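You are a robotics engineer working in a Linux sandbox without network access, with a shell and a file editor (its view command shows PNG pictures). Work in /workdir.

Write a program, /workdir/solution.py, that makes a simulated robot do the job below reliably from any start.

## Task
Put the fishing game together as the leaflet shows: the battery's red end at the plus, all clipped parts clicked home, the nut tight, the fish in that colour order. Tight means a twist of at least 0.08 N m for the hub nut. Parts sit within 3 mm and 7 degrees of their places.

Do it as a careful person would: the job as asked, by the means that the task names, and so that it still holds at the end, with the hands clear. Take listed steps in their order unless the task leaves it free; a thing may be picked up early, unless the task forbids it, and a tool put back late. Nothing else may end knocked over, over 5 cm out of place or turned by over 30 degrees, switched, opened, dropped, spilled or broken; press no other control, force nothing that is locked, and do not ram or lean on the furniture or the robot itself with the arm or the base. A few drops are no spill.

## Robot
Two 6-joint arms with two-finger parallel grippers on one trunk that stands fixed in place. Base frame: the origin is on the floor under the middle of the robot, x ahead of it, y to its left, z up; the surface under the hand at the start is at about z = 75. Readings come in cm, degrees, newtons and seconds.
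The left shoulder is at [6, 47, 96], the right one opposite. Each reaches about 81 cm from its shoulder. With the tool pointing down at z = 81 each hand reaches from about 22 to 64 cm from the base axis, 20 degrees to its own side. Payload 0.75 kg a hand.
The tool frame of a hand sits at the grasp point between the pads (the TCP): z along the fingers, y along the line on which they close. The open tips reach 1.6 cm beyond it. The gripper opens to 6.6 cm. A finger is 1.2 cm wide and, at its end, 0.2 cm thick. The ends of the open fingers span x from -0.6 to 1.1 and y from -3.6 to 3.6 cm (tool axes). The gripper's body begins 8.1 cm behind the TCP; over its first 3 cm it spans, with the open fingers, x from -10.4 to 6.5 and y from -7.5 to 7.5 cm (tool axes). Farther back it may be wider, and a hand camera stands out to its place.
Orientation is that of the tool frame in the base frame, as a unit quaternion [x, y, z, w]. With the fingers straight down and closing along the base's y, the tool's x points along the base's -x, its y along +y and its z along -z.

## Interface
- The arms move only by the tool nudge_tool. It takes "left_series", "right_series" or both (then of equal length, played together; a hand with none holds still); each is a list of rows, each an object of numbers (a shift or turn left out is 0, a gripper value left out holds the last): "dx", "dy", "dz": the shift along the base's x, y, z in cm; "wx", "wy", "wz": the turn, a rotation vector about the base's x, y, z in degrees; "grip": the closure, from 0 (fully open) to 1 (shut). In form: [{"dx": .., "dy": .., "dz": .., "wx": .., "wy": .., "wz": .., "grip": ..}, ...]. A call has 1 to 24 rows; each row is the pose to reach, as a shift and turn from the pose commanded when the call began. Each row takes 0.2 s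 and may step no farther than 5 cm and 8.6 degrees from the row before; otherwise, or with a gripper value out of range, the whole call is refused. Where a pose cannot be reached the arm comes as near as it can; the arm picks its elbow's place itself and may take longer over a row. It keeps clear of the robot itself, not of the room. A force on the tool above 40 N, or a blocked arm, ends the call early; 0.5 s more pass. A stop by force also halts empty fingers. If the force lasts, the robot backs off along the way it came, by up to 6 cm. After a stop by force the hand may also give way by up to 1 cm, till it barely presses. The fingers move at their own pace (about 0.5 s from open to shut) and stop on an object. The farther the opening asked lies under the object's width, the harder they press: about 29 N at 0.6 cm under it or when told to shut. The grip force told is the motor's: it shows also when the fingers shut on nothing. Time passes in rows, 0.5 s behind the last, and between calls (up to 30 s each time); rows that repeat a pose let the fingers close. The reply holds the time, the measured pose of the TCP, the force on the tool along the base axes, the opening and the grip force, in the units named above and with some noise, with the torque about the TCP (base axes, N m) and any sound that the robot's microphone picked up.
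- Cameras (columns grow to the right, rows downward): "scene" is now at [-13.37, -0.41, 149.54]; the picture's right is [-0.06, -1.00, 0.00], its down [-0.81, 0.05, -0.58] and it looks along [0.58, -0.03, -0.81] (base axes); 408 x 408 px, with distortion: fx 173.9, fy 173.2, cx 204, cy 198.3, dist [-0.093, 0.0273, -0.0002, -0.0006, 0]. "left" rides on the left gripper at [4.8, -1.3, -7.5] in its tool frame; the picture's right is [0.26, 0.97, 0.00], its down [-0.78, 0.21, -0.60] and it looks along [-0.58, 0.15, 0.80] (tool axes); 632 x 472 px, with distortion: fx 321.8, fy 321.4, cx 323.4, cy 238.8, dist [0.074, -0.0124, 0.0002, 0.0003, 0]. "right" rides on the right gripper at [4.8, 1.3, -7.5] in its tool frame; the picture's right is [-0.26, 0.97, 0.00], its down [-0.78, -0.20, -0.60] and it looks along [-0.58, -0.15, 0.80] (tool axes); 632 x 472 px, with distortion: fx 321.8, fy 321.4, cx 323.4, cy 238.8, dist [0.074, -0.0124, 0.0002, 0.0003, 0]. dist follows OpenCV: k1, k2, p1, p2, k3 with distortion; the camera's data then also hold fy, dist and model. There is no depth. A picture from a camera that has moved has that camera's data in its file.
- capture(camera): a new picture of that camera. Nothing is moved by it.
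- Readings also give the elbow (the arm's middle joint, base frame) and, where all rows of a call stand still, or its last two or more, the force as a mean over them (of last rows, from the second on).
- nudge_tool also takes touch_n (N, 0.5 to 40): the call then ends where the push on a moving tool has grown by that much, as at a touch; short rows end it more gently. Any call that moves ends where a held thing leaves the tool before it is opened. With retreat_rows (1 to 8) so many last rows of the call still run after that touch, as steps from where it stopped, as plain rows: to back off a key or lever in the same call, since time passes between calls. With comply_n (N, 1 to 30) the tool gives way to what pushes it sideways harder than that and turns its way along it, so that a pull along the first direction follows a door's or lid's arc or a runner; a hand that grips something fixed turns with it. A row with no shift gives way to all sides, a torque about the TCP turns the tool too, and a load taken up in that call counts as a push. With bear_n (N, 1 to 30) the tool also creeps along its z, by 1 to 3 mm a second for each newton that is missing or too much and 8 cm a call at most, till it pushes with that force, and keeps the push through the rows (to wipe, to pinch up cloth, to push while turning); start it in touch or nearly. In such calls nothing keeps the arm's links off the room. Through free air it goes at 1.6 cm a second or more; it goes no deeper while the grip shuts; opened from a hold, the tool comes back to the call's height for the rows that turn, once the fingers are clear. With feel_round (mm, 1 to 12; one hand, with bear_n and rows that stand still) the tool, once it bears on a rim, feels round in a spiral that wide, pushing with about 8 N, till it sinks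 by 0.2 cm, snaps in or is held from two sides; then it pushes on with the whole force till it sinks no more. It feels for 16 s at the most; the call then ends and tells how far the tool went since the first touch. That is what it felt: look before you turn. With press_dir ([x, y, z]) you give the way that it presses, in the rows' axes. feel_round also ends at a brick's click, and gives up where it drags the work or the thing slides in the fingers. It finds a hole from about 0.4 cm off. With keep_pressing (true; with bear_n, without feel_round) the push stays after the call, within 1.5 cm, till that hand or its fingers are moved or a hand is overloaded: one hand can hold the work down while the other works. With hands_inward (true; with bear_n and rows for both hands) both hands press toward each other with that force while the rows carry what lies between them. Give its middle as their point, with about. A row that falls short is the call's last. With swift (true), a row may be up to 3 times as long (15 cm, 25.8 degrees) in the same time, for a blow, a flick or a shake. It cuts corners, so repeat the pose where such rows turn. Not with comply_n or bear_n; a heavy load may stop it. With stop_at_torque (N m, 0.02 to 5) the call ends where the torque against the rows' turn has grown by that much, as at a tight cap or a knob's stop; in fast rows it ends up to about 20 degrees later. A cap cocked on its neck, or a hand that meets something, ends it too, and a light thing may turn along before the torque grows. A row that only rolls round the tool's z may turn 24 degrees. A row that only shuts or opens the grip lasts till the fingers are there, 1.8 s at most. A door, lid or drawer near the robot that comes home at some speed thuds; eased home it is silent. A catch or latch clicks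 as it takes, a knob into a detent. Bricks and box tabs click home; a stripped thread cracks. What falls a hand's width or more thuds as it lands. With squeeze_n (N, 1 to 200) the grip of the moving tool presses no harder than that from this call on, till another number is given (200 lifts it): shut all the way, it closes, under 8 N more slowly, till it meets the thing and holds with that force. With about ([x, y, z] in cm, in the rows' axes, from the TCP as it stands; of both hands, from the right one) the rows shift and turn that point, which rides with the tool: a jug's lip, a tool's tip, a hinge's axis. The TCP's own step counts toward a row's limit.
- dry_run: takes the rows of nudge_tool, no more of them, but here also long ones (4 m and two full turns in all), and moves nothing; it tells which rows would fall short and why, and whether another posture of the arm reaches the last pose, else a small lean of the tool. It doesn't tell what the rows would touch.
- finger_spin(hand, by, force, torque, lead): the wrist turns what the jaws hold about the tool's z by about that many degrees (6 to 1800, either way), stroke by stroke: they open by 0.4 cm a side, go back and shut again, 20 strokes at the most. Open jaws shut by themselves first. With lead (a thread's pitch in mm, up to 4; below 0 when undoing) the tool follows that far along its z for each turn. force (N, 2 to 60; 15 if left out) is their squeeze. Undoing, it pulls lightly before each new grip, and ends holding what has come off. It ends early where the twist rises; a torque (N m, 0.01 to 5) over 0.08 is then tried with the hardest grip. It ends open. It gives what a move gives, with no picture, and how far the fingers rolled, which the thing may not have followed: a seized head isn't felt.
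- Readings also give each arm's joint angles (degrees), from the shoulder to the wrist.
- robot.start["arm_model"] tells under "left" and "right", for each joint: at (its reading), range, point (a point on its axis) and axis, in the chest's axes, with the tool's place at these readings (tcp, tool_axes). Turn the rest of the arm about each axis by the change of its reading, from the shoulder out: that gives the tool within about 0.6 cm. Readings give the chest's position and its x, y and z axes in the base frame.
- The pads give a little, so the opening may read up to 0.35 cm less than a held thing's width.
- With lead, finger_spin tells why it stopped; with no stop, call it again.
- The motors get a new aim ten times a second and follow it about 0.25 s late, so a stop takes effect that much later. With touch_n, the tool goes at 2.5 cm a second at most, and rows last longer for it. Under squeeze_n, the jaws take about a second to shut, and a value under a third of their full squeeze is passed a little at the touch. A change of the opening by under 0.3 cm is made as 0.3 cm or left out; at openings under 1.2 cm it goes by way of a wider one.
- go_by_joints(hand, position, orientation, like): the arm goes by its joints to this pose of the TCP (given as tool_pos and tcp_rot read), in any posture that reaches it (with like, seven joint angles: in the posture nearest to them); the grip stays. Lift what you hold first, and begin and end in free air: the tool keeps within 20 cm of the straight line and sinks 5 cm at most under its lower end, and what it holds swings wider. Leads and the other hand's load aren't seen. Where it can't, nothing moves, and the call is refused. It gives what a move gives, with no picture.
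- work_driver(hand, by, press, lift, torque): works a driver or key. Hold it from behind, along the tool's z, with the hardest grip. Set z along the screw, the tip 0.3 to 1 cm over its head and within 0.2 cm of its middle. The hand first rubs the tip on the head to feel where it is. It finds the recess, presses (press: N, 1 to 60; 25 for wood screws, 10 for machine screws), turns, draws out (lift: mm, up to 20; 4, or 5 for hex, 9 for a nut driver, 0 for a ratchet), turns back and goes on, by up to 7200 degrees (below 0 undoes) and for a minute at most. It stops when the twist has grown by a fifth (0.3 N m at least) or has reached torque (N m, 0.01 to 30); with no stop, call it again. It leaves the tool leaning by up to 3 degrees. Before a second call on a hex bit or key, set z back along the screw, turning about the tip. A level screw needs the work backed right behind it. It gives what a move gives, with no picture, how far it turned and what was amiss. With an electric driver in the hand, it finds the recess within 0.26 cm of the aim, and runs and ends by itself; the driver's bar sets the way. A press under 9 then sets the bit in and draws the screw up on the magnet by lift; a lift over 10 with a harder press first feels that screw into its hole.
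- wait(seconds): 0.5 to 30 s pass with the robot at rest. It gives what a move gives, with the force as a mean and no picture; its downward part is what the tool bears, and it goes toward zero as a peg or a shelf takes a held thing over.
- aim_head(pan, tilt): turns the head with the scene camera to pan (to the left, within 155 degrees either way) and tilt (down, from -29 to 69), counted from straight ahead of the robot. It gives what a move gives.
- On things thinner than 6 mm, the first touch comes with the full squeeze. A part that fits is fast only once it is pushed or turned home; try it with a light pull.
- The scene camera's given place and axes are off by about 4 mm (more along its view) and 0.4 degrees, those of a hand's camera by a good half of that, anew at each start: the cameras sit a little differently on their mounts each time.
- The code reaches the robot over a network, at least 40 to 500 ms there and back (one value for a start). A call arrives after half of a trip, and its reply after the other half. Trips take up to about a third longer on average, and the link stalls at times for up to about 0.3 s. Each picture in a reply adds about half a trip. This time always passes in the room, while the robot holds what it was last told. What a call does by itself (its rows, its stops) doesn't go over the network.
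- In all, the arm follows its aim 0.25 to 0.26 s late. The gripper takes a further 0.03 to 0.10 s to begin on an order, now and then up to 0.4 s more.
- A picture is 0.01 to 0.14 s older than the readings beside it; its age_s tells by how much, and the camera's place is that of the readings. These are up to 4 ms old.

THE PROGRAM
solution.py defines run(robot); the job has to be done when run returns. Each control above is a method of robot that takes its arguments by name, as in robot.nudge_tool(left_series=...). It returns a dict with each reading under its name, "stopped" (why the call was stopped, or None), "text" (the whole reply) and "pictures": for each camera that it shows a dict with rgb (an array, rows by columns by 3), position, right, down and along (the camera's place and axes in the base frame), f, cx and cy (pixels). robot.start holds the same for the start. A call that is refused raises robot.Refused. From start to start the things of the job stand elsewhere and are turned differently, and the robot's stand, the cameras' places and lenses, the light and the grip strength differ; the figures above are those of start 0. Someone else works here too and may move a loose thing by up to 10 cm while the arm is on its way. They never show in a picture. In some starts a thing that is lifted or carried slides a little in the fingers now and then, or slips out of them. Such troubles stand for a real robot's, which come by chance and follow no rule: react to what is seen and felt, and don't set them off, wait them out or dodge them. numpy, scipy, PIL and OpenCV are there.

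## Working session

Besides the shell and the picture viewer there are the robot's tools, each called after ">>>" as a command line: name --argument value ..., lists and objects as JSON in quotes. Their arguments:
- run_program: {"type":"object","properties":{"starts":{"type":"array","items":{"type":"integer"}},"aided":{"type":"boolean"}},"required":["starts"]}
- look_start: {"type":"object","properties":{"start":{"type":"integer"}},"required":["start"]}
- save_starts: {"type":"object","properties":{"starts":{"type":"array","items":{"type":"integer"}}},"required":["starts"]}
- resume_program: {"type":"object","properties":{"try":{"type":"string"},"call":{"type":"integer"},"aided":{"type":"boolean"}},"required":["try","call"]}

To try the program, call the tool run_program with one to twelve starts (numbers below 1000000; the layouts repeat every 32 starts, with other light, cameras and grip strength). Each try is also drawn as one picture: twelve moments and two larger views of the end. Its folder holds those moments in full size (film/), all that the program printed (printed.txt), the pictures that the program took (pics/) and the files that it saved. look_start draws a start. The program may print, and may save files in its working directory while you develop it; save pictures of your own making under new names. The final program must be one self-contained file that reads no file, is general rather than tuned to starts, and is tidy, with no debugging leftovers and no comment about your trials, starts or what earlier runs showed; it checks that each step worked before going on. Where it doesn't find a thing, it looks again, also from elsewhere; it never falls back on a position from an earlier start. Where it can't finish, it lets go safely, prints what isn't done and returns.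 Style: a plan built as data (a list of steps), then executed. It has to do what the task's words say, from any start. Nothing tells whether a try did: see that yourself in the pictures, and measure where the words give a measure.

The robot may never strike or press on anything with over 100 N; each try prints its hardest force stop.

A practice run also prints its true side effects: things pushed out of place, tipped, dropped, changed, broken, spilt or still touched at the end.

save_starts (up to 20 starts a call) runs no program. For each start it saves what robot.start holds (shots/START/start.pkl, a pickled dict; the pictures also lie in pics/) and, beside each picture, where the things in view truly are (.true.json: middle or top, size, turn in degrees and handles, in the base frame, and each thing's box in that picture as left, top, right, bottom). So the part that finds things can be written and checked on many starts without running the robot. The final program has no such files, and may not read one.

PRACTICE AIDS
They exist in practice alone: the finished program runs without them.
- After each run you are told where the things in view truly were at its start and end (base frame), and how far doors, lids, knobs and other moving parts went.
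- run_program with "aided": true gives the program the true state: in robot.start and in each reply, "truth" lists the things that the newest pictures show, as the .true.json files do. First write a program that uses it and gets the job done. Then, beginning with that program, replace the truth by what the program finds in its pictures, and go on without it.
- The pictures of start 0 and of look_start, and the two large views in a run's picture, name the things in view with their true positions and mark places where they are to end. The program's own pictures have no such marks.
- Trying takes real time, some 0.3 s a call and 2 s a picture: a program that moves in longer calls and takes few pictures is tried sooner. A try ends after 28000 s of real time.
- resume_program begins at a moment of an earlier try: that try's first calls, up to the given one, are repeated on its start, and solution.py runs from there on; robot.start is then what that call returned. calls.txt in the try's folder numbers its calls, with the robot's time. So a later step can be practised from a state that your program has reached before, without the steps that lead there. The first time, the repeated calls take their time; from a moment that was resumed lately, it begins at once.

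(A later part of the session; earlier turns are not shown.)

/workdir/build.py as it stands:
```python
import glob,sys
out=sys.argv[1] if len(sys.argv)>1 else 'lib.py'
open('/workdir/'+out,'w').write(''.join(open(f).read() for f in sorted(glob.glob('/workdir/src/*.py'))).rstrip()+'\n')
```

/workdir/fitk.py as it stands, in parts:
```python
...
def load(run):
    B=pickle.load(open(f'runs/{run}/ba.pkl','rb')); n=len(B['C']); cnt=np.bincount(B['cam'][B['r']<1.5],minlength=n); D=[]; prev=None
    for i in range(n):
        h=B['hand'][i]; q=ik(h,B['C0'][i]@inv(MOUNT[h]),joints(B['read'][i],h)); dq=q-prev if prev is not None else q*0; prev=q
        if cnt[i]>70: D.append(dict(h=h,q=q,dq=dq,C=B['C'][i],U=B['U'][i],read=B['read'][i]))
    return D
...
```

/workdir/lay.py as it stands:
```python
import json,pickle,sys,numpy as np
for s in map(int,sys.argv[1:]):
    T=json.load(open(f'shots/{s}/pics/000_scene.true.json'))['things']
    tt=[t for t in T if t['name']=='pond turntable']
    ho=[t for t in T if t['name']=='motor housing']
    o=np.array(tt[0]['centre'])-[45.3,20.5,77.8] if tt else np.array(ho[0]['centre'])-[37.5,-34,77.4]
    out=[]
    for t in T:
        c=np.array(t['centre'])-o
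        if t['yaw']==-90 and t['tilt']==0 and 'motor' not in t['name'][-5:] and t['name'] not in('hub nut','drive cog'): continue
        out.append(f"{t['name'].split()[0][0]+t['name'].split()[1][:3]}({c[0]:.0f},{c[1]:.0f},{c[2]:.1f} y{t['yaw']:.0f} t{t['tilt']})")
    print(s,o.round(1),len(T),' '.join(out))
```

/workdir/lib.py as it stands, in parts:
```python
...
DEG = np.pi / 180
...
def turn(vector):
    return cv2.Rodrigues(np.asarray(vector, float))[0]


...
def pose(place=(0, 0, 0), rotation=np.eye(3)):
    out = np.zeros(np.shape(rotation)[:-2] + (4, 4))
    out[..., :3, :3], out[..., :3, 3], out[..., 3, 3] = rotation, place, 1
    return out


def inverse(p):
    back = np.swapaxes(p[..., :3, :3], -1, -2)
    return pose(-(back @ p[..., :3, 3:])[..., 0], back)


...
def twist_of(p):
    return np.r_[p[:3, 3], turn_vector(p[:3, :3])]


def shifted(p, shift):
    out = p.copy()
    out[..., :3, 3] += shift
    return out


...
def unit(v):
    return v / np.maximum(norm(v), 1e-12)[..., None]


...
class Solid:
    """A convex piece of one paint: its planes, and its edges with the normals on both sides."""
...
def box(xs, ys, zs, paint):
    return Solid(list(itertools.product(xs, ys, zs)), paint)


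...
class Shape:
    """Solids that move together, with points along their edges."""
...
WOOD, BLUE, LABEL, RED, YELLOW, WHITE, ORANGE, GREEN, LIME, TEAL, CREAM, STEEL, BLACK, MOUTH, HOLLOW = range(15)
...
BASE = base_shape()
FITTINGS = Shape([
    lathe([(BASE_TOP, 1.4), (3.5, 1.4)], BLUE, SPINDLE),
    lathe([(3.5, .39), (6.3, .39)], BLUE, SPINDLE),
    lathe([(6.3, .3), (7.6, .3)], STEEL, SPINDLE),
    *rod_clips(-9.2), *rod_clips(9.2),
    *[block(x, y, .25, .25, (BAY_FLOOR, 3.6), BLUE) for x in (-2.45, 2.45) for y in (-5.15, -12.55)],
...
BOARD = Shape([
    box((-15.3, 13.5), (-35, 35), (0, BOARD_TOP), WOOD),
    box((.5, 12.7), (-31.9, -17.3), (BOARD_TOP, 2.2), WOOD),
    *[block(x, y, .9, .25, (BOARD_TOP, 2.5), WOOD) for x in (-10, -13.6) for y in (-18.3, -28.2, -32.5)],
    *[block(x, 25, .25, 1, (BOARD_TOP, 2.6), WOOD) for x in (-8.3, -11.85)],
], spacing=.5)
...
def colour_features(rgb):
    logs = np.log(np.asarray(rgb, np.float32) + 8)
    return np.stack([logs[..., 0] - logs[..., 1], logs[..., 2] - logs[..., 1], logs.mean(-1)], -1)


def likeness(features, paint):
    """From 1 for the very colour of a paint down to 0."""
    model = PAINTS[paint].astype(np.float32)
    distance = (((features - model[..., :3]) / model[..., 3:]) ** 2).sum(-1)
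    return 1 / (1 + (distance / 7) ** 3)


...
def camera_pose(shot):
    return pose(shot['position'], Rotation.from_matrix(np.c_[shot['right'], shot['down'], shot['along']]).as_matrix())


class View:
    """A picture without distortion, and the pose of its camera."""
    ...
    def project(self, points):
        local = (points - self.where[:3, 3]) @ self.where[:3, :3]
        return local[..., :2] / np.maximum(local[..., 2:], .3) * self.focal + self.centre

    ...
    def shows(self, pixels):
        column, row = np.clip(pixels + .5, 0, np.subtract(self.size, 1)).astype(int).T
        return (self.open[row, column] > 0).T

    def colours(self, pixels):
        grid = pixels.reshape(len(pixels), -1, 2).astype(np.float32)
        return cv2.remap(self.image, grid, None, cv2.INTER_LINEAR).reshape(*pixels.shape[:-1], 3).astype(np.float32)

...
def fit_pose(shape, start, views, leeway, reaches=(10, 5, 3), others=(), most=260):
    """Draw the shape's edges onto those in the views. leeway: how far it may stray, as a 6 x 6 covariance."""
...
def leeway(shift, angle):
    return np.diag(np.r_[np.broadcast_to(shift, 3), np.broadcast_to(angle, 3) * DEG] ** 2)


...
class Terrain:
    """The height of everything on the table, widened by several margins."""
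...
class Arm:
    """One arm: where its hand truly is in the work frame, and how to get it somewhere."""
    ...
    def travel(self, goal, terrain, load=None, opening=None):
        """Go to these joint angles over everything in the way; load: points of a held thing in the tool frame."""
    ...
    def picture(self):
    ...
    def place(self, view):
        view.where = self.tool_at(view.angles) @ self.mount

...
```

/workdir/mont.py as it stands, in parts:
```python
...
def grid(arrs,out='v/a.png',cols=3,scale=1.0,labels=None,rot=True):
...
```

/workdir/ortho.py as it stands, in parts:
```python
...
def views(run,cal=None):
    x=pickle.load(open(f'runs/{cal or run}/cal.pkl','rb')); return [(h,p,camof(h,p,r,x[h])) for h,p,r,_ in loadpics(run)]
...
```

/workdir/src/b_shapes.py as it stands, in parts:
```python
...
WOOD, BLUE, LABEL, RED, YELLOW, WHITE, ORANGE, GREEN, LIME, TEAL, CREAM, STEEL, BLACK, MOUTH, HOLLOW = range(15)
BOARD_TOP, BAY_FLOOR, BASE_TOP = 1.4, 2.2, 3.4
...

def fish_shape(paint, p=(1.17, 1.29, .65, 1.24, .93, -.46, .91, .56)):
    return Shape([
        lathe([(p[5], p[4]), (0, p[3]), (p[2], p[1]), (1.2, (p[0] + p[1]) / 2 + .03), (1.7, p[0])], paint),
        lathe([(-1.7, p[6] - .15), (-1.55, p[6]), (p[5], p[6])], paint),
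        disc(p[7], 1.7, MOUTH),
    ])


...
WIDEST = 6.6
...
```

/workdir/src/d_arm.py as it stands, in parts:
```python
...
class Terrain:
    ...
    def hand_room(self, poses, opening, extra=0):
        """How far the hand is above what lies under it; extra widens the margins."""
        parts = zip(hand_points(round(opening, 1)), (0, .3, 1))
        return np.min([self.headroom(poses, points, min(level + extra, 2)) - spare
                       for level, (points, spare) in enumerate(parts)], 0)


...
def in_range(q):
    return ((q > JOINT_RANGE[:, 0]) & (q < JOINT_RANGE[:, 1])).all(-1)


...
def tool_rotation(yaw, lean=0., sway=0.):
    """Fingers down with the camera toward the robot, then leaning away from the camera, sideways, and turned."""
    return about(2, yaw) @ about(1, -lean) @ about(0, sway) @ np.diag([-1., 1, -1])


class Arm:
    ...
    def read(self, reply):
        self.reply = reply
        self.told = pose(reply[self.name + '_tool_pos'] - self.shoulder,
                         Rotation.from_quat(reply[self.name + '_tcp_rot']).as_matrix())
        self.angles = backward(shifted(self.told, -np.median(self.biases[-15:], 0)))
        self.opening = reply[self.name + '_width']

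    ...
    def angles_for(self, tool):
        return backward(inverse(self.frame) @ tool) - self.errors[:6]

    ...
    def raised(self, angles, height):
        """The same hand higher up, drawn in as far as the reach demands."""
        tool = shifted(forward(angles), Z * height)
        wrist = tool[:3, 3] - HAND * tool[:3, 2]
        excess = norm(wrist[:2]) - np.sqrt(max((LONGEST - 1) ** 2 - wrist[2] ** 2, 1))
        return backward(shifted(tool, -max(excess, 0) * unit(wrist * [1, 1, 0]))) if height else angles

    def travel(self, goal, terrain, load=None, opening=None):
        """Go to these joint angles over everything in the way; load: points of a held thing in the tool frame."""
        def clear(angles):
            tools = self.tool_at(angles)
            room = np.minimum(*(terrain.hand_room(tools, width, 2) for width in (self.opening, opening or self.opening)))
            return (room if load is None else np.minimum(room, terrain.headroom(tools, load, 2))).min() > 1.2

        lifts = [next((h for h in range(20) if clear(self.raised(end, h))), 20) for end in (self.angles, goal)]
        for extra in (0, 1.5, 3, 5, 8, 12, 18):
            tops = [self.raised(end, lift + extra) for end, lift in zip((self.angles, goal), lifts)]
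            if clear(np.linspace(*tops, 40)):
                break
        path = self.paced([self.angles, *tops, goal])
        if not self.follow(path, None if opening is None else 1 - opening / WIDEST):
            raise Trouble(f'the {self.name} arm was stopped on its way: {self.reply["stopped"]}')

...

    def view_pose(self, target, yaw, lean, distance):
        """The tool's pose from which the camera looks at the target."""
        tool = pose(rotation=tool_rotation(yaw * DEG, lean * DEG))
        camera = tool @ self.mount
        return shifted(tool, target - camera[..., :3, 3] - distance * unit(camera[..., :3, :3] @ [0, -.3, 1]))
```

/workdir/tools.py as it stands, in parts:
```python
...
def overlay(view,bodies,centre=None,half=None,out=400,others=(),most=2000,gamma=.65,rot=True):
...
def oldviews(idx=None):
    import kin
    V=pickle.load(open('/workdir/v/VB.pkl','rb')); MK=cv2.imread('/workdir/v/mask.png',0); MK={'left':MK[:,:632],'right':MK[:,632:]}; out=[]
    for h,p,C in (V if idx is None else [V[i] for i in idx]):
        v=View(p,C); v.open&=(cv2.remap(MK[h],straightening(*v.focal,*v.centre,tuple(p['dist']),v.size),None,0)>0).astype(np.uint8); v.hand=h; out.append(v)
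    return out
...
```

View /workdir/v/a.png

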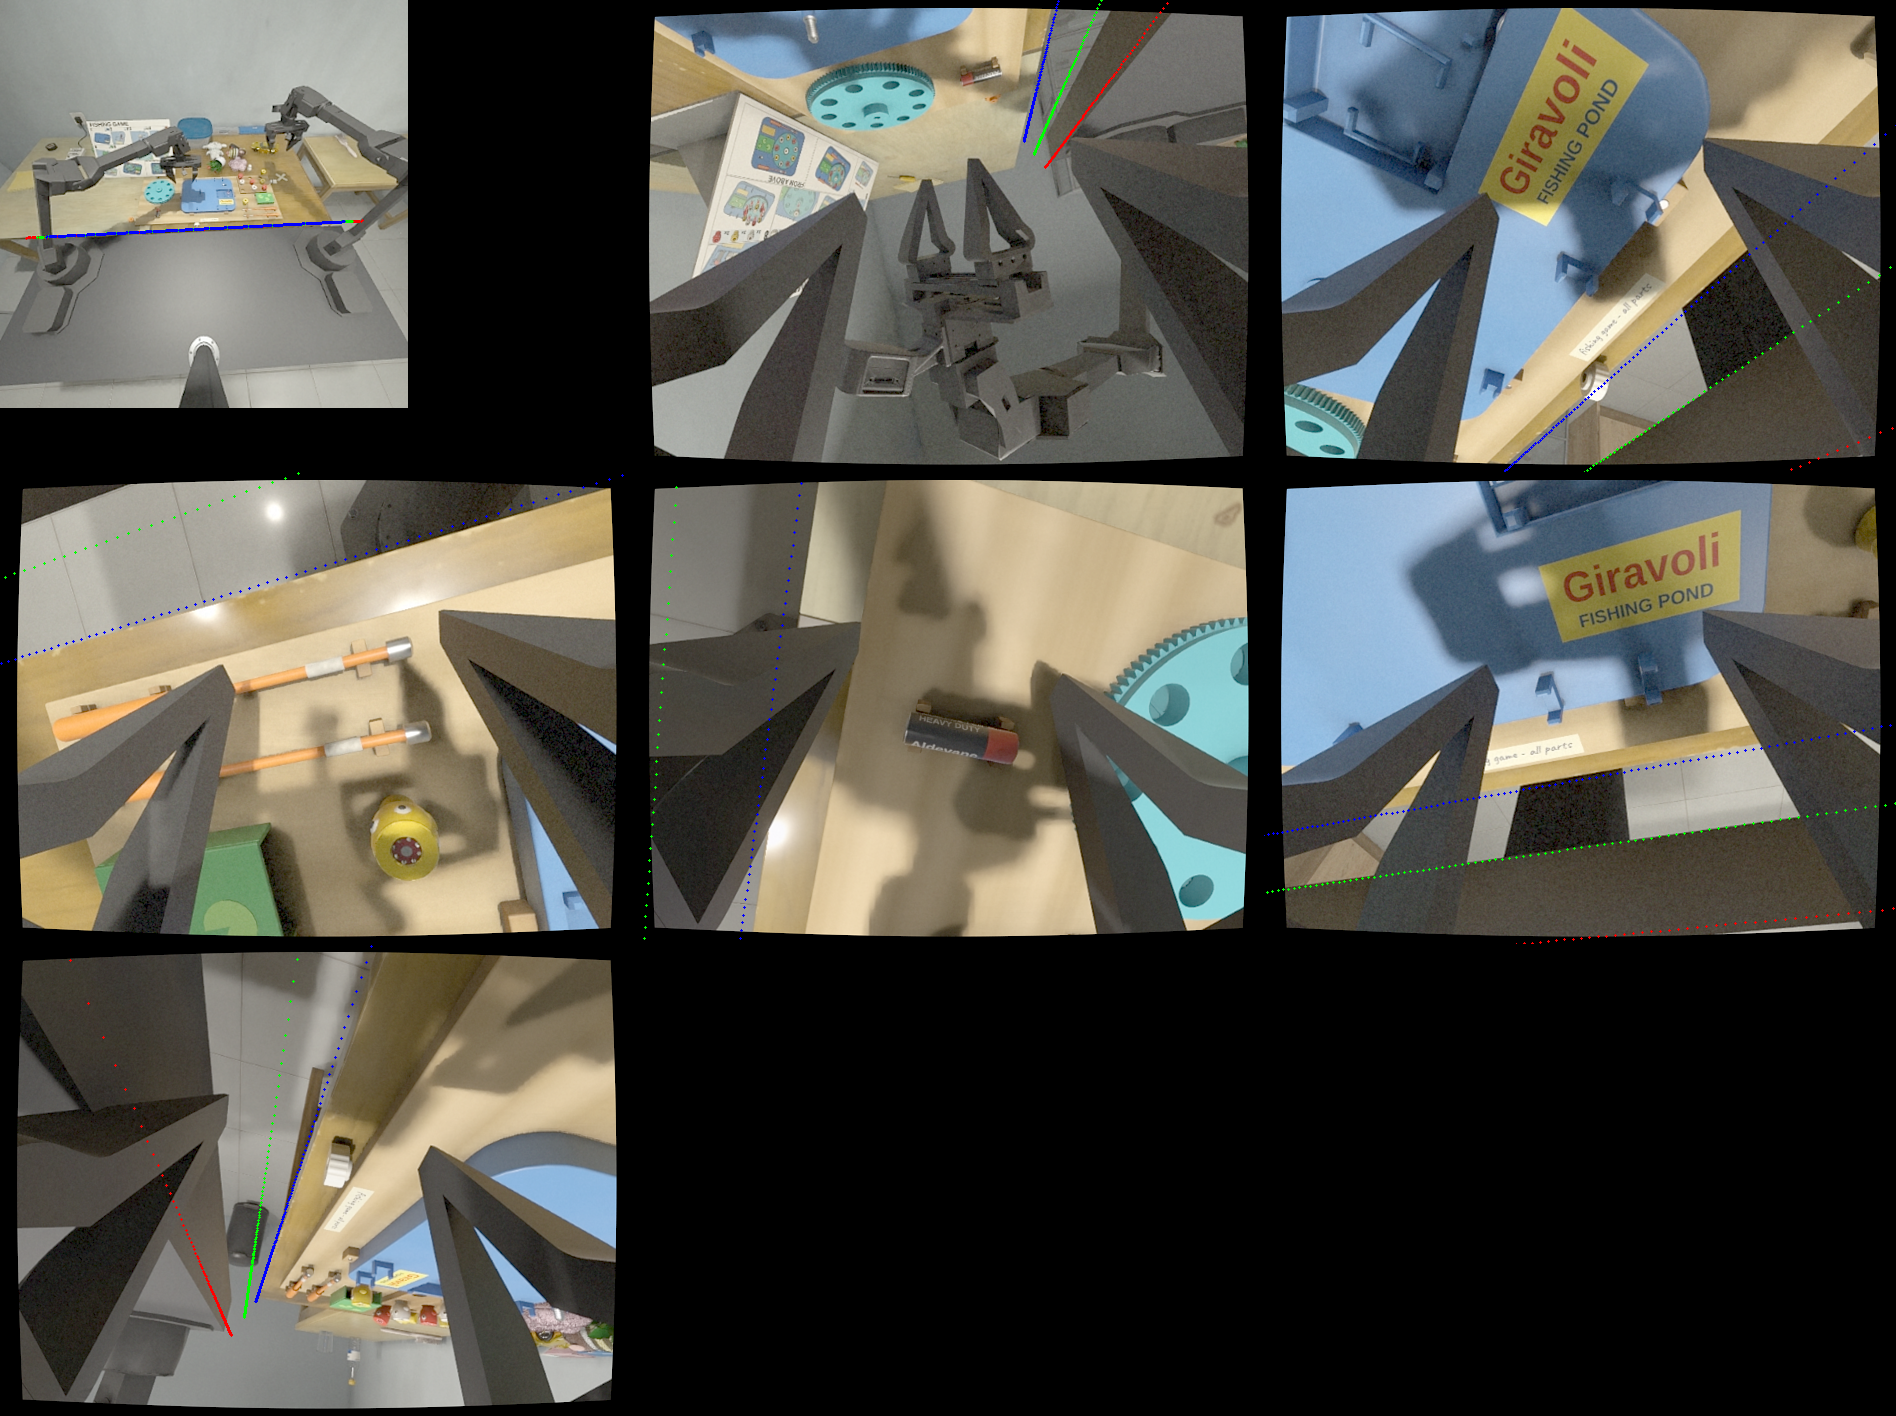

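```bash
cd /workdir; cat > t4.py <<'EOF'
from tools import *
from scipy.spatial import cKDTree
V=oldviews(range(70,253))
# plane sweep for a rough height map
res=.25; xs=np.arange(50,8,-res); ys=np.arange(50,-55,-res); XX,YY=np.meshgrid(xs,ys,indexing='ij')
V=[v for v in V if v.where[2,3]>95][::2]; print(len(V))
best=np.full(XX.shape,1e9); H=np.zeros(XX.shape); col=np.zeros(XX.shape+(3,))
for z in np.arange(75,101,1.):
    P=np.stack([XX,YY,XX*0+z],-1); S=0;S2=0;N=0
    for v in V:
        u=v.project(P); m=v.shows(u)&((P-v.where[:3,3])@v.where[:3,2]>5); c=v.colours(u); f=colour_features(c)*[1,1,.5]; S=S+np.dstack([f,c])*m[...,None]; S2=S2+(f**2).sum(-1)*m; N=N+m
    mean=S/np.maximum(N,1)[...,None]; var=np.where(N>3,S2/np.maximum(N,1)-(mean[...,:3]**2).sum(-1),9); var=cv2.blur(var,(7,7))
    b=var<best; best[b]=var[b];H[b]=z-75;col[b]=mean[...,3:][b]
    if z==78: c78=mean[...,3:].copy()
ims=[]
for im in (c78,col):
    im=cv2.resize(((im/255)**.6*255).astype(np.uint8),None,fx=4,fy=4)
    for x in range(10,50,5): cv2.putText(im,str(x),(0,int((50-x)*16)+4),0,.5,(255,255,0)); cv2.line(im,(20,int((50-x)*16)),(1680,int((50-x)*16)),(90,90,90))
    for y in range(-50,50,5): cv2.putText(im,str(y),(int((50-y)*16)-8,14),0,.5,(255,255,0)); cv2.line(im,(int((50-y)*16),20),(int((50-y)*16),700),(90,90,90))
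    ims.append(im)
for i in range(4,len(xs),8):
    for j in range(4,len(ys),8):
        if H[i,j]>1.5 and best[i,j]<5: cv2.putText(ims[1],str(int(H[i,j])),(j*4-6,i*4+4),0,.4,(255,0,0))
grid(ims,'v/a.png',cols=1,rot=False)
EOF
time python3 t4.py; python3 lay.py $(seq 0 21)
```

```text
80
0 [0. 0. 0.] 16 yfis(35,-23,78.1 y-68 t0) wfis(61,-31,76.7 y-10 t180) yfis(56,-38,76.7 y159 t0) gmot(49,-42,76.7 y105 t140) dcog(30,33,75.6 y120 t0)
1 [ 0. 15.  0.] 16 rfis(43,-38,78.1 y-83 t0) yfis(52,-38,78.1 y-172 t0) gmot(38,-24,77.7 y-90 t0) dcog(30,24,77.0 y46 t0) hnut(25,9,76.1 y73 t36)
2 [10.  0.  0.] 16 rfis(58,-24,76.2 y-98 t88) yfis(58,-39,76.7 y-179 t0) gmot(28,-16,77.5 y65 t90) dcog(30,36,75.6 y23 t0) hnut(33,13,77.1 y-150 t0)
3 [15. -5.  0.] 16 yfis(38,-22,78.1 y-23 t0) yfis(54,-38,78.1 y29 t0) gmot(27,-18,77.5 y-155 t90) hnut(28,11,77.1 y-139 t0)
4 [10.  5.  0.] 16 yfis(48,-39,78.1 y-121 t0) yfis(58,-39,76.7 y110 t0) gmot(37,-25,77.5 y6 t90) hnut(25,11,76.1 y-150 t38)
5 [ 5. 10.  0.] 16 yfis(42,-22,78.1 y-153 t0) rfis(58,-23,76.2 y27 t88) yfis(57,-38,76.7 y-104 t0) gmot(38,-24,77.7 y-90 t0) hnut(25,6,76.3 y156 t56)
6 [0. 5. 0.] 16 yfis(50,-39,78.1 y-89 t0) gmot(38,-26,77.5 y54 t90) dcog(28,28,77.0 y-172 t0) hnut(30,12,77.1 y11 t0)
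7 [10.  5.  0.] 16 yfis(43,-22,78.1 y70 t0) wfis(36,-26,78.1 y-170 t0) yfis(58,-36,76.2 y-83 t88) wfis(48,-21,78.1 y-5 t0) gmot(40,-43,77.0 y104 t22) dcog(30,34,75.6 y-153 t0) hnut(29,16,77.1 y-179 t0)
8 [10. 10.  0.] 16 rfis(39,-34,78.1 y156 t0) yfis(56,-38,76.7 y0 t0) gmot(28,-13,77.5 y-98 t90) dcog(36,32,75.6 y172 t0) mhou(43,-42,76.7 y-165 t14) hnut(27,11,77.1 y27 t0)
9 [5. 5. 0.] 16 gmot(37,-42,76.6 y-42 t109) dcog(30,24,77.0 y21 t0) hnut(33,16,77.1 y-53 t0)
10 [-5.  0.  0.] 16 yfis(61,-37,76.7 y167 t180) gmot(48,-44,76.3 y178 t0) dcog(28,28,77.0 y-131 t0) hnut(34,13,77.1 y-124 t0)
11 [0. 0. 0.] 16 yfis(43,-21,78.1 y-26 t0) wfis(35,-27,78.1 y-4 t0) gmot(27,-3,77.5 y-132 t90) dcog(44,32,75.6 y-119 t0) hnut(26,6,77.1 y-152 t0)
12 [0. 0. 0.] 16 yfis(57,-38,76.7 y-134 t0) gmot(38,-24,77.7 y-90 t0) dcog(39,32,75.6 y168 t0) hnut(25,18,76.2 y-24 t54)
13 [ 2.  24.1  0. ] 16 ptur(45,20,77.8 y-1 t0) wfis(53,-38,78.1 y-130 t0) yfis(56,-48,76.7 y-80 t0) gmot(32,-52,76.1 y-17 t90) dcog(35,26,75.6 y-74 t0) hnut(30,3,77.1 y60 t0)
14 [5. 5. 0.] 16 yfis(57,-36,76.7 y177 t0) gmot(35,-24,77.5 y-86 t90) dcog(31,29,77.0 y82 t0) hnut(32,16,77.1 y-21 t0)
15 [ 0. -5.  0.] 16 yfis(64,-36,76.2 y-61 t78) gmot(47,-44,76.3 y172 t0) dcog(34,30,77.0 y112 t0) hnut(32,17,77.1 y86 t0)
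16 [5. 5. 0.] 16 yfis(48,-38,78.1 y-98 t0) yfis(55,-38,78.1 y136 t0) gmot(28,1,77.5 y88 t90) dcog(29,24,77.0 y162 t0) mhou(39,-42,76.9 y-6 t17) hnut(25,16,76.3 y87 t61)
17 [10. 10.  0.] 16 yfis(42,-21,78.1 y-34 t0) yfis(48,-38,78.1 y95 t0) yfis(64,-36,76.2 y100 t78) gmot(38,-24,77.7 y-90 t0) dcog(28,26,77.0 y-100 t0) hnut(30,12,77.1 y-7 t0)
18 [-5. 10.  0.] 16 yfis(65,-35,76.2 y-85 t78) gmot(36,-25,77.5 y-106 t90) dcog(34,25,77.0 y-11 t0) hnut(27,6,77.1 y105 t0)
19 [5. 5. 0.] 16 yfis(56,-37,76.7 y109 t0) gmot(26,-7,77.5 y138 t90) dcog(33,23,77.0 y-12 t0) hnut(27,11,77.1 y127 t0)
20 [ 0. 10.  0.] 16 gmot(38,-24,77.7 y-90 t0) dcog(46,34,75.8 y-173 t131) hnut(26,10,77.1 y-105 t0)
21 [5. 5. 0.] 16 yfis(41,-22,78.1 y152 t0) yfis(59,-38,76.7 y60 t0) gmot(28,-17,77.5 y79 t90) dcog(27,27,77.0 y-142 t0) hnut(27,12,77.1 y123 t0)
real	0m18.012s
user	0m16.639s
sys	0m1.364s
```

View /workdir/v/a.png

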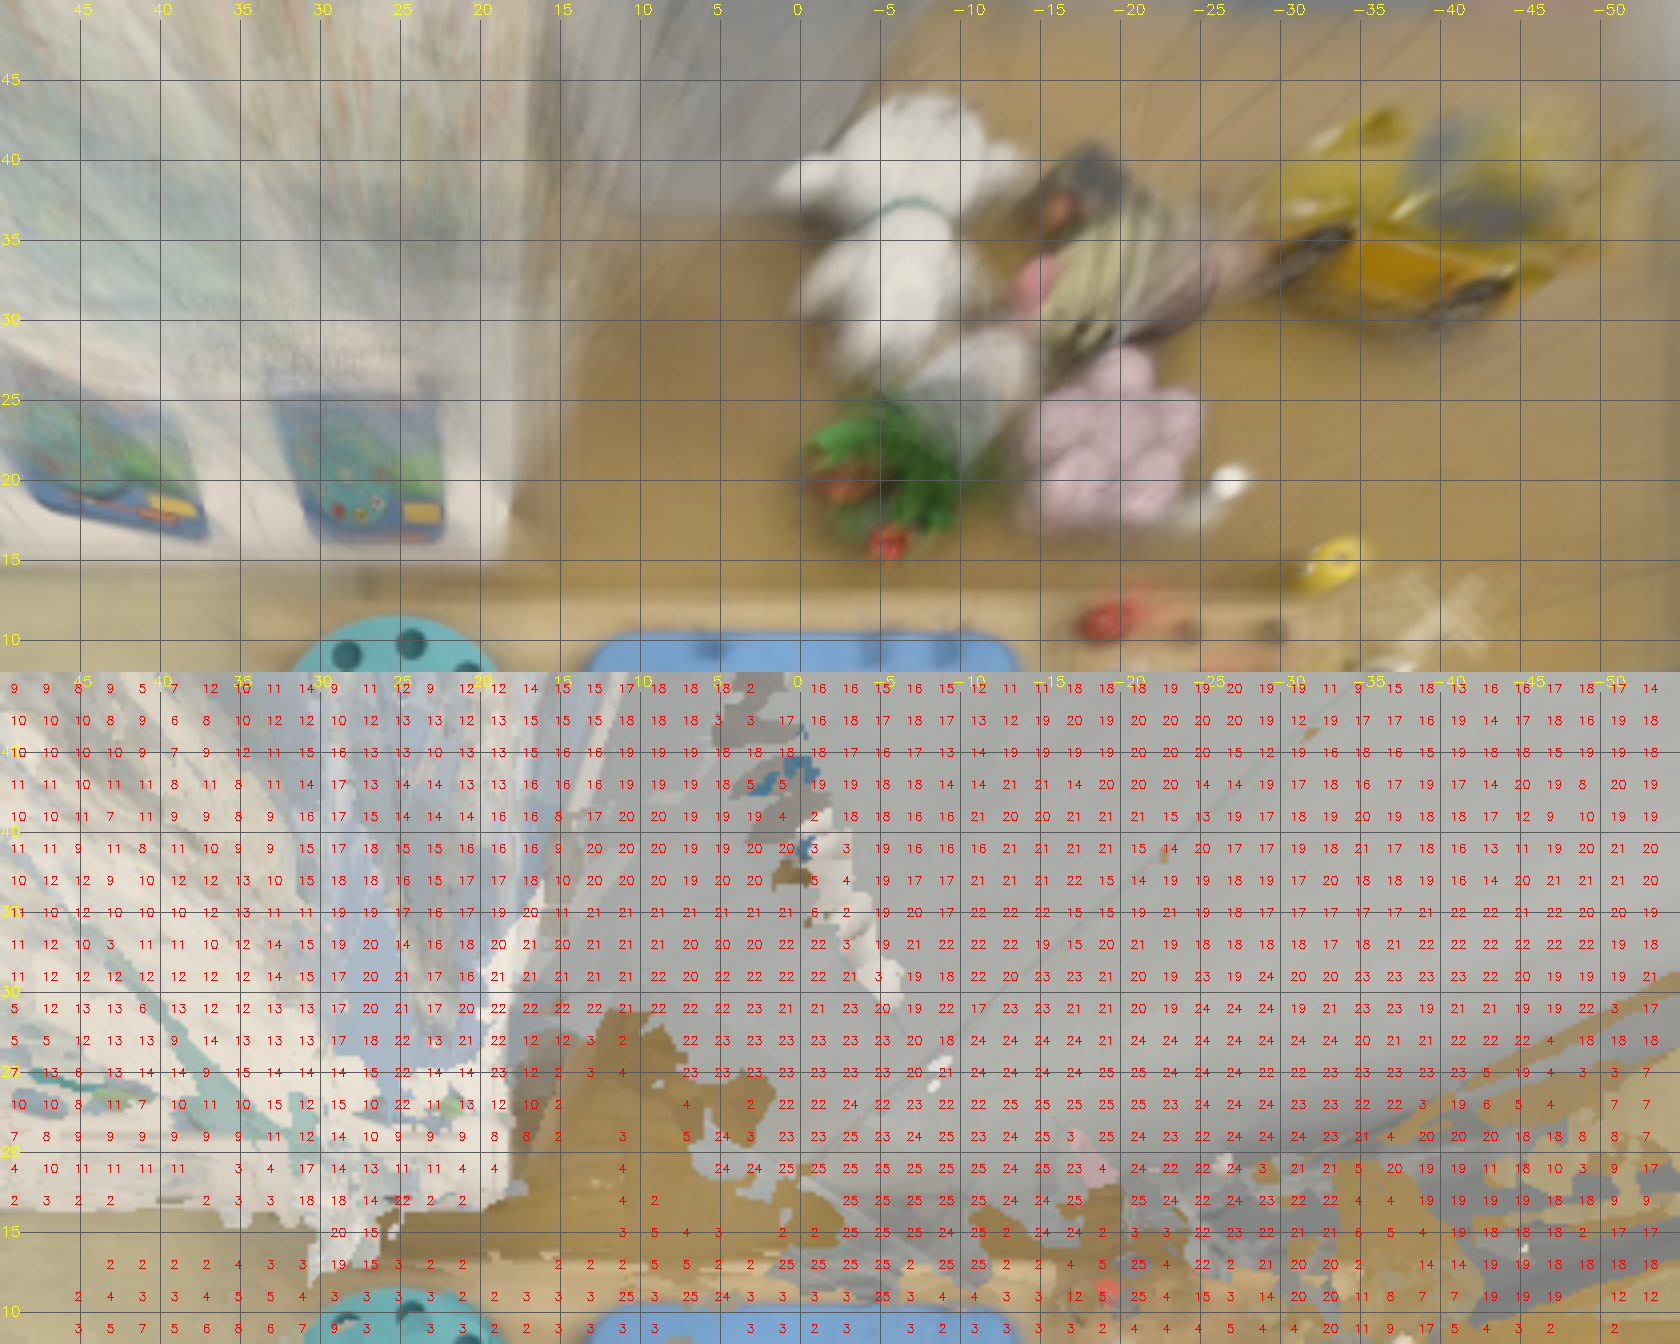

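```bash
cd /workdir; python3 - <<'EOF'
s=open('src/b_shapes.py').read()
s=s.replace('''def fish_shape(''','''# Room kept free for the leaflet and for the toys behind the board.
CLUTTER = Shape([
    Solid([(x, y, z) for x, z in ((15.5, 0), (23, 26), (42, 26), (42, 0)) for y in (16.5, 62)], WHITE),
    box((15, 30), (-13, 1), (0, 9), GREEN), box((18, 30), (-24, -13), (0, 4.5), HOLLOW),
    box((29, 42), (-55, 17), (0, 11), HOLLOW),
], spacing=5)
PLATFORM = Shape([box((-30, 18.5), (-75, 75), (79, 83.4), BLACK)], spacing=10)


def fish_shape(''',1)
open('src/b_shapes.py','w').write(s)
s=open('src/d_arm.py').read()
a=s.index('    def view_pose')
s=s[:a]+'''    def viewpoint(self, target, yaw, lean, distance, terrain, sway=0):
        """Joint angles for looking at the target, as nearly as can be from the side asked for."""
        offsets = np.array(list(itertools.product(range(-90, 91, 15), range(-30, 51, 8), (1, .85, 1.15, 1.35, 1.6))))
        tools = pose(rotation=tool_rotation(yaw + offsets[:, 0] * DEG, lean + offsets[:, 1] * DEG, sway))
        cameras = tools @ self.mount
        sight = unit(cameras[:, :3, :3] @ [0, -.3, 1])
        tools = shifted(tools, target - cameras[:, :3, 3] - distance * offsets[:, 2:] * sight)
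        angles = self.angles_for(tools)
        cost = (offsets[:, 0] / 30) ** 2 + (offsets[:, 1] / 15) ** 2 + (np.log(offsets[:, 2]) / .2) ** 2
        for k in np.argsort(cost):
            if in_range(angles[k]) and terrain.hand_room(tools[k], WIDEST, 2) > 1.5:
                return angles[k]
        return None

    def bearing(self, point):
        """The direction in which the arm reaches toward a point."""
        offset = point - self.frame[:3, 3]
        return np.arctan2(offset[1], offset[0])


'''
s=s.replace("""        return next""","        return next")
s=s.replace("""        lifts = [next((h for h in range(20) if clear(self.raised(end, h))), 20) for end in (self.angles, goal)]""","""        lifts = [next((h for h in range(12) if clear(self.raised(end, h))), 12) for end in (self.angles, goal)]""")
open('src/d_arm.py','w').write(s)
EOF
cat > src/f_bench.py <<'EOF'
# ---------------------------------------------------------------- the bench

PARKED = np.array([0, -25, 95, 0, 100, 0]) * DEG
# Looks of the right hand (the left one's are mirrored): x, y, turn from the arm's bearing, lean, sway, distance.
BASE_LOOKS = [(0, -3, -40, 0, 0, 30), (0, -6, 15, -15, 0, 26), (-2, -4, 70, 0, 15, 23), (-4, -4, 125, -20, 0, 22),
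              (0, -4, 30, 25, -15, 22), (2, 0, -20, 30, 15, 25), (-4, -3, -75, 15, -15, 21),
              (-6, -4, -125, -15, 0, 22), (-9, -2, -40, -35, 0, 22)]
SIDE_LOOKS = [(-6, -27, -30, -30, 0, 28), (-4, -36, 50, 5, 0, 28), (9, -28, 20, -10, 0, 28), (9, -34, -50, 0, 0, 28)]


def find_base(shot):
    """The robot's pose in the work frame, roughly, from a picture of the head's camera."""
    view = View(shot, camera_pose(shot))
    xs, ys = np.arange(10, 90, .5), np.arange(-45, 45, .5)
    plane = np.stack(np.meshgrid(xs, ys, [75 + BASE_TOP], indexing='ij'), -1)[:, :, 0]
    features = view.features(view.colours(view.project(plane)))
    blue, label = likeness(features, BLUE), likeness(features, LABEL)
    patch = np.stack(np.meshgrid(*[np.arange(-20, 20.1, .5)] * 2, [0], indexing='ij'), -1)[:, :, 0]
    best = (.45, None)
    for yaw in np.arange(-30, 31, 3) * DEG:
        local = patch @ turn(Z * yaw)
        inside, near = ((abs(local[..., :2]) < half).all(-1) for half in ([10.4, 13.5], [14, 17]))
        sticker = (abs(local[..., :2] - [-5.5, -9]) < [1.5, 3.5]).all(-1)
        score = (cv2.filter2D(blue, -1, inside / inside.sum() - (near & ~inside) / (near & ~inside).sum())
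                 + cv2.filter2D(label, -1, .2 * sticker / sticker.sum()))
        row, column = np.unravel_index(score.argmax(), score.shape)
        if score.max() > best[0]:
            best = score.max(), inverse(pose((xs[row], ys[column], 75), turn(Z * yaw)))
    return best[1]


EOF
python3 build.py; cat > t5.py <<'EOF'
from tools import *
for s in range(22):
    r=pickle.load(open(f'/workdir/shots/{s}/start.pkl','rb')); b=find_base(r['pictures']['scene'])
    print(s,None if b is None else twist_of(inverse(b))[[0,1,5]]*[1,1,57.3]-[41.3,-5,0])
EOF
python3 t5.py
```

```text
0 [-0.8  0.   0. ]
1 [-0.8 14.5  0. ]
2 [9.7 0.  0. ]
3 [15.2 -5.   0. ]
4 [9.2 5.5 0. ]
5 [ 4.7 10.5  0. ]
6 [-0.3  6.   0. ]
7 [10.2  6.   0. ]
8 [ 9.7 10.   0. ]
9 [4.7 5.5 0. ]
10 [-4.3 -0.5  0. ]
11 [0.2 1.  0. ]
12 [ 0.7 -0.5  0. ]
13 [-0.8 15.   0. ]
14 [4.2 5.  0. ]
15 [ 0.2 -5.   0. ]
16 [3.7 5.5 0. ]
17 [ 9.7 11.   0. ]
18 [-6.3 10.   0. ]
19 [4.7 5.5 0. ]
20 [ 0.2 10.5  0. ]
21 [5.2 6.  0. ]
```

```bash
cd /workdir; cat >> src/f_bench.py <<'EOF'
class Bench:
    """The two arms, and what they know of the things on the table."""

    def __init__(self, robot):
        self.robot = robot
        stand = find_base(robot.start['pictures']['scene'])
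        self.arms = [Arm(robot, name, stand) for name in ('right', 'left')]
        self.fixed = [(BOARD, np.eye(4)), (BASE, np.eye(4)), (FITTINGS, np.eye(4))]
        self.ground = Terrain(self.fixed + [(CLUTTER, np.eye(4)), (PLATFORM, stand)])
        self.views = []

    def other(self, arm):
        return self.arms[arm is self.arms[0]]

    def park(self, arm, terrain):
        if abs(arm.angles - PARKED).max() > 3 * DEG:
            arm.travel(PARKED, terrain)

    def check_base(self, view):
        """Tune the arm's errors on the base, as far as the picture shows it."""
        count = len(view.arm.sightings)
        spread, reaches = ((leeway(4, 5), (60, 30, 15, 8, 4, 3)) if count < 3 else
                           (leeway(1.5, 2), (30, 15, 8, 4, 3)) if count < 7 else (leeway(.5, .8), (8, 4, 3)))
        fit = fit_pose(BASE, np.eye(4), [view], spread, reaches, self.fixed[2:], 500)
        print(view.arm.name, count, round(fit.score, 2), twist_of(fit.where).round(3), file=LOG)
        if fit.score > .2:
            view.arm.sight(view, fit)

    def survey(self):
        terrain = Terrain([(Shape([box((-18, 28), (-55, 50), (0, 6), WOOD)], 20), np.eye(4))], self.ground)
        for arm in self.arms:
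            self.park(self.other(arm), terrain)
            for x, y, yaw, lean, sway, distance in BASE_LOOKS + SIDE_LOOKS:
                target = np.array([x, y if abs(y) < 10 else -y * arm.side, 2])
                angles = arm.viewpoint(target, arm.bearing(target) - yaw * DEG * arm.side, lean * DEG, distance,
                                       terrain, sway * DEG)
                if angles is not None:
                    arm.travel(angles, terrain)
                    self.views.append(arm.picture())
                    self.check_base(self.views[-1])
        for view in self.views:
            view.arm.place(view)


EOF
cat > rec.py <<'EOF'
"""development only: record and replay the robot's replies"""
import pickle,cv2,numpy as np,time,copy
def pack(r):
    r=dict(r)
    if r.get('pictures'): r['pictures']={c:{**p,'rgb':cv2.imencode('.png',np.ascontiguousarray(p['rgb']),[cv2.IMWRITE_PNG_COMPRESSION,1])[1]} for c,p in r['pictures'].items()}
    return r
def unpack(r):
    r=dict(r)
    if r.get('pictures'): r['pictures']={c:{**p,'rgb':cv2.imdecode(p['rgb'],1)} for c,p in r['pictures'].items()}
    return r
class Recorder:
    def __init__(s,robot,name='rec.pkl'):
        s._r=robot; s.start=robot.start; s.Refused=robot.Refused; s._f=open(name,'wb'); s.n=0; s.last=robot.start; s.truth={}; s.time=0; s._put('start',{},robot.start)
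    def _put(s,n,k,r):
        pickle.dump((n,k,pack(r)),s._f); s._f.flush(); s.time=r.get('time',s.time)
    def __getattr__(s,n):
        def f(**k):
            r=getattr(s._r,n)(**k); s.n+=1; s._put(n,k,r); s.last=r; return r
        return f
def load(run,name='rec.pkl'):
    f=open(f'/workdir/runs/{run}/{name}','rb'); out=[]
    try:
        while True: out.append(pickle.load(f))
    except (EOFError,pickle.UnpicklingError): return out
class End(BaseException): pass
class Replay:
    class Refused(Exception): pass
    def __init__(s,run): s.L=load(run); s.start=unpack(s.L[0][2]); s.n=0; s.time=0
    def __getattr__(s,n):
        def f(**k):
            s.n+=1
            while s.n<len(s.L) and s.L[s.n][0]!=n and n=='capture': s.n+=1
            if s.n>=len(s.L): raise End
            if s.L[s.n][0]!=n: s.n-=1; return s.last
            r=unpack(s.L[s.n][2]); s.time=r.get('time',s.time)
            if n!='capture': s.last=r
            return r
        return f
EOF
cat > solution.py <<'EOF'
import sys,os
os.environ['OPENBLAS_NUM_THREADS']='1'
sys.path.insert(0,'/workdir')
import lib,rec,time
from lib import *
def run(robot):
    np.set_printoptions(suppress=True,precision=3,linewidth=170)
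    robot=rec.Recorder(robot); lib.LOG=open('log.txt','w',buffering=1); t=time.process_time()
    b=Bench(robot); b.survey()
    for a in b.arms: print(a.name,a.errors,file=lib.LOG)
    print('cpu',round(time.process_time()-t),'sim',robot.time)
EOF
python3 build.py
```

```text
(no output)
```

>>> run_program --starts '[0,3]' --aided true

```text
start 0: the program ran to its end; ended at 93 s after 54 calls; force stops 0; side effects: none; picture: runs/012_start0/film.png
truly, at the start (base frame, cm): pond turntable middle [45.3, 20.5, 77.8], turned -90.0 degrees; red fish middle [47.9, -29.6, 78.1], turned -90.0 degrees; yellow fish middle [35.1, -23.4, 78.1], turned -68.0 degrees; white fish middle [61.1, -31.3, 76.7], turned -10.0 degrees; red fish middle [43.5, -35.2, 78.1], turned -90.0 degrees; yellow fish middle [47.9, -35.2, 78.1], turned -90.0 degrees; white fish middle [43.5, -29.6, 78.1], turned -90.0 degrees; red fish middle [52.3, -24.0, 78.1], turned -90.0 degrees; yellow fish middle [56.2, -38.1, 76.7], turned 159.0 degrees; white fish middle [47.9, -24.0, 78.1], turned -90.0 degrees; game battery middle [31.3, 20.0, 77.6], turned -90.0 degrees; geared motor middle [49.4, -41.7, 76.7], turned 105.0 degrees; drive cog middle [29.7, 33.1, 75.6], turned 120.0 degrees; motor housing middle [37.5, -34.0, 77.4], turned -90.0 degrees; fishing rod middle [31.3, -30.0, 77.5], turned -90.0 degrees; fishing rod middle [27.7, -30.0, 77.5], turned -90.0 degrees
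truly, at the end (base frame, cm): pond turntable middle [45.3, 20.5, 77.8], turned -90.0 degrees; red fish middle [47.9, -29.6, 78.1], turned -90.0 degrees; yellow fish middle [35.1, -23.4, 78.1], turned -68.0 degrees; white fish middle [61.1, -31.3, 76.7], turned -10.0 degrees; red fish middle [43.5, -35.2, 78.1], turned -90.0 degrees; yellow fish middle [47.9, -35.2, 78.1], turned -90.0 degrees; white fish middle [43.5, -29.6, 78.1], turned -90.0 degrees; red fish middle [52.3, -24.0, 78.1], turned -90.0 degrees; yellow fish middle [56.2, -38.1, 76.7], turned 159.0 degrees; white fish middle [47.9, -24.0, 78.1], turned -90.0 degrees; game battery middle [31.3, 20.0, 77.6], turned -90.0 degrees; geared motor middle [49.4, -41.7, 76.7], turned 105.0 degrees; motor housing middle [37.5, -34.0, 77.4], turned -90.0 degrees; fishing rod middle [31.3, -30.0, 77.5], turned -90.0 degrees; fishing rod middle [27.7, -30.0, 77.5], turned -90.0 degrees; fishing game leaflet middle [67.8, 34.3, 88.3], turned -90.0 degrees
cpu 2 sim 92.7

start 3: the program ran to its end; ended at 109 s after 55 calls; force stops 0; side effects: none; picture: runs/012_start3/film.png
truly, at the start (base frame, cm): pond turntable middle [60.3, 15.5, 77.8], turned -90.0 degrees; red fish middle [62.9, -34.6, 78.1], turned -90.0 degrees; yellow fish middle [53.2, -26.9, 78.1], turned -23.0 degrees; white fish middle [67.3, -34.6, 78.1], turned -90.0 degrees; red fish middle [58.5, -40.2, 78.1], turned -90.0 degrees; yellow fish middle [62.9, -40.2, 78.1], turned -90.0 degrees; white fish middle [58.5, -34.6, 78.1], turned -90.0 degrees; red fish middle [67.3, -29.0, 78.1], turned -90.0 degrees; yellow fish middle [68.9, -43.1, 78.1], turned 29.0 degrees; white fish middle [62.9, -29.0, 78.1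], turned -90.0 degrees; game battery middle [46.3, 15.0, 77.6], turned -90.0 degrees; geared motor middle [42.3, -22.6, 77.5], turned -155.0 degrees; motor housing middle [52.5, -39.0, 77.4], turned -90.0 degrees; hub nut middle [42.5, 5.8, 77.1], turned -139.0 degrees; fishing rod middle [46.3, -35.0, 77.5], turned -90.0 degrees; fishing rod middle [42.7, -35.0, 77.5], turned -90.0 degrees
truly, at the end (base frame, cm): pond turntable middle [60.3, 15.5, 77.8], turned -90.0 degrees; red fish middle [62.9, -34.6, 78.1], turned -90.0 degrees; yellow fish middle [53.2, -26.9, 78.1], turned -23.0 degrees; white fish middle [67.3, -34.6, 78.1], turned -90.0 degrees; red fish middle [58.5, -40.2, 78.1], turned -90.0 degrees; yellow fish middle [62.9, -40.2, 78.1], turned -90.0 degrees; white fish middle [58.5, -34.6, 78.1], turned -90.0 degrees; yellow fish middle [68.9, -43.1, 78.1], turned 29.0 degrees; game battery middle [46.3, 15.0, 77.6], turned -90.0 degrees; geared motor middle [42.3, -22.6, 77.5], turned -155.0 degrees; motor housing middle [52.5, -39.0, 77.4], turned -90.0 degrees; fishing rod middle [46.3, -35.0, 77.5], turned -90.0 degrees; fishing rod middle [42.7, -35.0, 77.5], turned -90.0 degrees; fishing game leaflet middle [83.8, 30.1, 88.3], turned -90.0 degrees; game base middle [56.3, -10.0, 79.5], turned -90.0 degrees; fishing game job board middle [55.5, -10.0, 76.3], turned -90.0 degrees
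truly, parts that move: test button slides from 0 (shut) to 3 (open) mm: -0 at the start, -0 to -0 on the way, -0 at the end
cpu 2 sim 108.1
```

```bash
cd /workdir; paste runs/012_start0/log.txt runs/012_start3/log.txt | cut -c1-170; tail -2 runs/012_start0/log.txt;  tail -2 runs/012_start3/log.txt; cat > t6.py <<'EOF'
from tools import *
import rec
lib.LOG=open('/dev/null','w')
b=Bench(rec.Replay(sys.argv[1])); b.survey()
ims=[overlay(v,b.fixed[:3],others=b.fixed) for v in b.views]
grid(ims,'v/a.png',cols=5,scale=.6,labels=range(99))
EOF
python3 t6.py 012_start3
```

```text
right 0 0.7 [ 0.371  0.83   0.43   0.042  0.017 -0.069]	right 0 0.74 [ 0.11  -0.266  0.021 -0.017 -0.006  0.022]
right 1 0.56 [-0.082 -0.159 -0.114 -0.004 -0.012  0.003]	right 1 0.66 [-0.032  0.096 -0.025  0.    -0.004  0.005]
right 2 0.61 [ 0.04  -0.133  0.012 -0.005 -0.001  0.   ]	right 2 0.47 [ 0.065  0.027 -0.063 -0.002 -0.009 -0.002]
right 3 0.65 [ 0.173  0.093  0.025  0.    -0.    -0.001]	right 3 0.69 [ 0.079 -0.066  0.     0.002  0.009 -0.003]
right 4 0.53 [-0.204  0.042 -0.033 -0.     0.004  0.005]	right 4 0.34 [ 0.406  0.144 -0.212 -0.    -0.01  -0.02 ]
right 5 0.61 [ 0.071  0.012  0.011  0.003  0.005 -0.003]	right 5 0.63 [-0.077 -0.167  0.053  0.001  0.003 -0.003]
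right 6 0.51 [ 0.247 -0.33  -0.233 -0.001 -0.011 -0.01 ]	right 6 0.43 [ 0.211  0.022  0.107  0.003  0.016 -0.029]
right 7 0.57 [ 0.003 -0.006 -0.063 -0.005  0.006 -0.002]	right 7 0.64 [ 0.053  0.002  0.095 -0.001  0.003 -0.004]
right 8 0.69 [ 0.024 -0.004  0.024 -0.004 -0.003  0.006]	right 8 0.58 [-0.002 -0.036 -0.02  -0.003 -0.006  0.001]
right 9 0.49 [0.021 0.002 0.278 0.001 0.001 0.   ]	right 9 0.33 [ 0.017  0.37  -0.836 -0.014  0.01   0.007]
right 10 0.53 [-0.     0.044 -0.032 -0.002 -0.     0.004]	right 10 0.53 [-0.076 -0.202  0.088 -0.006 -0.008 -0.003]
right 11 0.19 [ 0.104  0.03  -0.298 -0.014  0.001 -0.005]	right 11 0.29 [-0.053  0.187 -0.65  -0.021  0.007  0.007]
right 11 0.0 [0. 0. 0. 0. 0. 0.]	right 12 0.0 [0. 0. 0. 0. 0. 0.]
left 0 0.58 [ 2.306  0.706  0.307  0.042 -0.04  -0.001]	left 0 0.6 [-1.105  0.301 -0.392 -0.02   0.046  0.017]
left 1 0.78 [-0.078 -0.323 -0.088  0.003 -0.002  0.002]	left 1 0.77 [ 0.147  0.013 -0.025 -0.002 -0.002 -0.   ]
left 2 0.73 [-0.117 -0.095 -0.036 -0.    -0.004  0.   ]	left 2 0.76 [ 0.044  0.093 -0.022 -0.003 -0.002 -0.002]
left 3 0.68 [-0.094 -0.042 -0.219 -0.012  0.017 -0.001]	left 3 0.69 [ 0.052 -0.007 -0.124 -0.006  0.009  0.002]
left 4 0.73 [-0.039 -0.034  0.005  0.002 -0.003 -0.001]	left 4 0.71 [ 0.033  0.045  0.039 -0.002  0.002 -0.001]
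left 5 0.69 [-0.059 -0.053  0.042 -0.013 -0.003  0.001]	left 5 0.65 [-0.053  0.026 -0.014 -0.001  0.004  0.   ]
left 6 0.62 [-0.009  0.007  0.023 -0.004 -0.001  0.002]	left 6 0.65 [ 0.019 -0.015 -0.032 -0.002  0.     0.   ]
left 7 0.64 [ 0.015 -0.021 -0.012  0.003 -0.    -0.002]	left 7 0.82 [ 0.029  0.017  0.063 -0.004 -0.009  0.   ]
left 8 0.63 [-0.014  0.048  0.002  0.004  0.002 -0.   ]	left 8 0.67 [ 0.023  0.064  0.055  0.004  0.004 -0.002]
left 9 0.36 [-0.075  0.038 -0.031 -0.003 -0.002  0.   ]	left 9 0.32 [ 0.008 -0.044 -0.139 -0.009 -0.002  0.001]
left 10 0.54 [ 0.009 -0.073  0.002 -0.005  0.002  0.001]	left 10 0.63 [-0.063 -0.102  0.022 -0.006  0.     0.   ]
left 11 0.14 [ 0.046 -0.075 -0.099 -0.005  0.001  0.001]	left 11 0.48 [ 0.09  -0.252 -0.11  -0.009 -0.     0.   ]
left 11 0.0 [0. 0. 0. 0. 0. 0.]	left 12 0.0 [0. 0. 0. 0. 0. 0.]
right [ 0.001 -0.003  0.006 -0.023  0.014 -0.057 -0.359  0.24   0.191 -0.012 -0.002  0.008 -0.252 -0.041  0.192 -0.003 -0.    -0.   ]	right [-0.     0.008  0.002  0.021 -
left [ 0.002  0.011  0.002 -0.062 -0.019  0.016 -1.066  0.389  0.027 -0.009 -0.009  0.019 -0.11  -0.131 -0.382  0.002 -0.001 -0.   ]	left [-0.001  0.003  0.005  0.046 -0.
right [ 0.001 -0.003  0.006 -0.023  0.014 -0.057 -0.359  0.24   0.191 -0.012 -0.002  0.008 -0.252 -0.041  0.192 -0.003 -0.    -0.   ]
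left [ 0.002  0.011  0.002 -0.062 -0.019  0.016 -1.066  0.389  0.027 -0.009 -0.009  0.019 -0.11  -0.131 -0.382  0.002 -0.001 -0.   ]
right [-0.     0.008  0.002  0.021 -0.006  0.024  0.225 -0.25   0.121 -0.001 -0.008 -0.003 -0.037 -0.106 -0.143 -0.001  0.003  0.002]
left [-0.001  0.003  0.005  0.046 -0.011  0.001  0.009 -0.182 -0.225 -0.    -0.01  -0.012 -0.036  0.115  0.266  0.    -0.    -0.   ]
```

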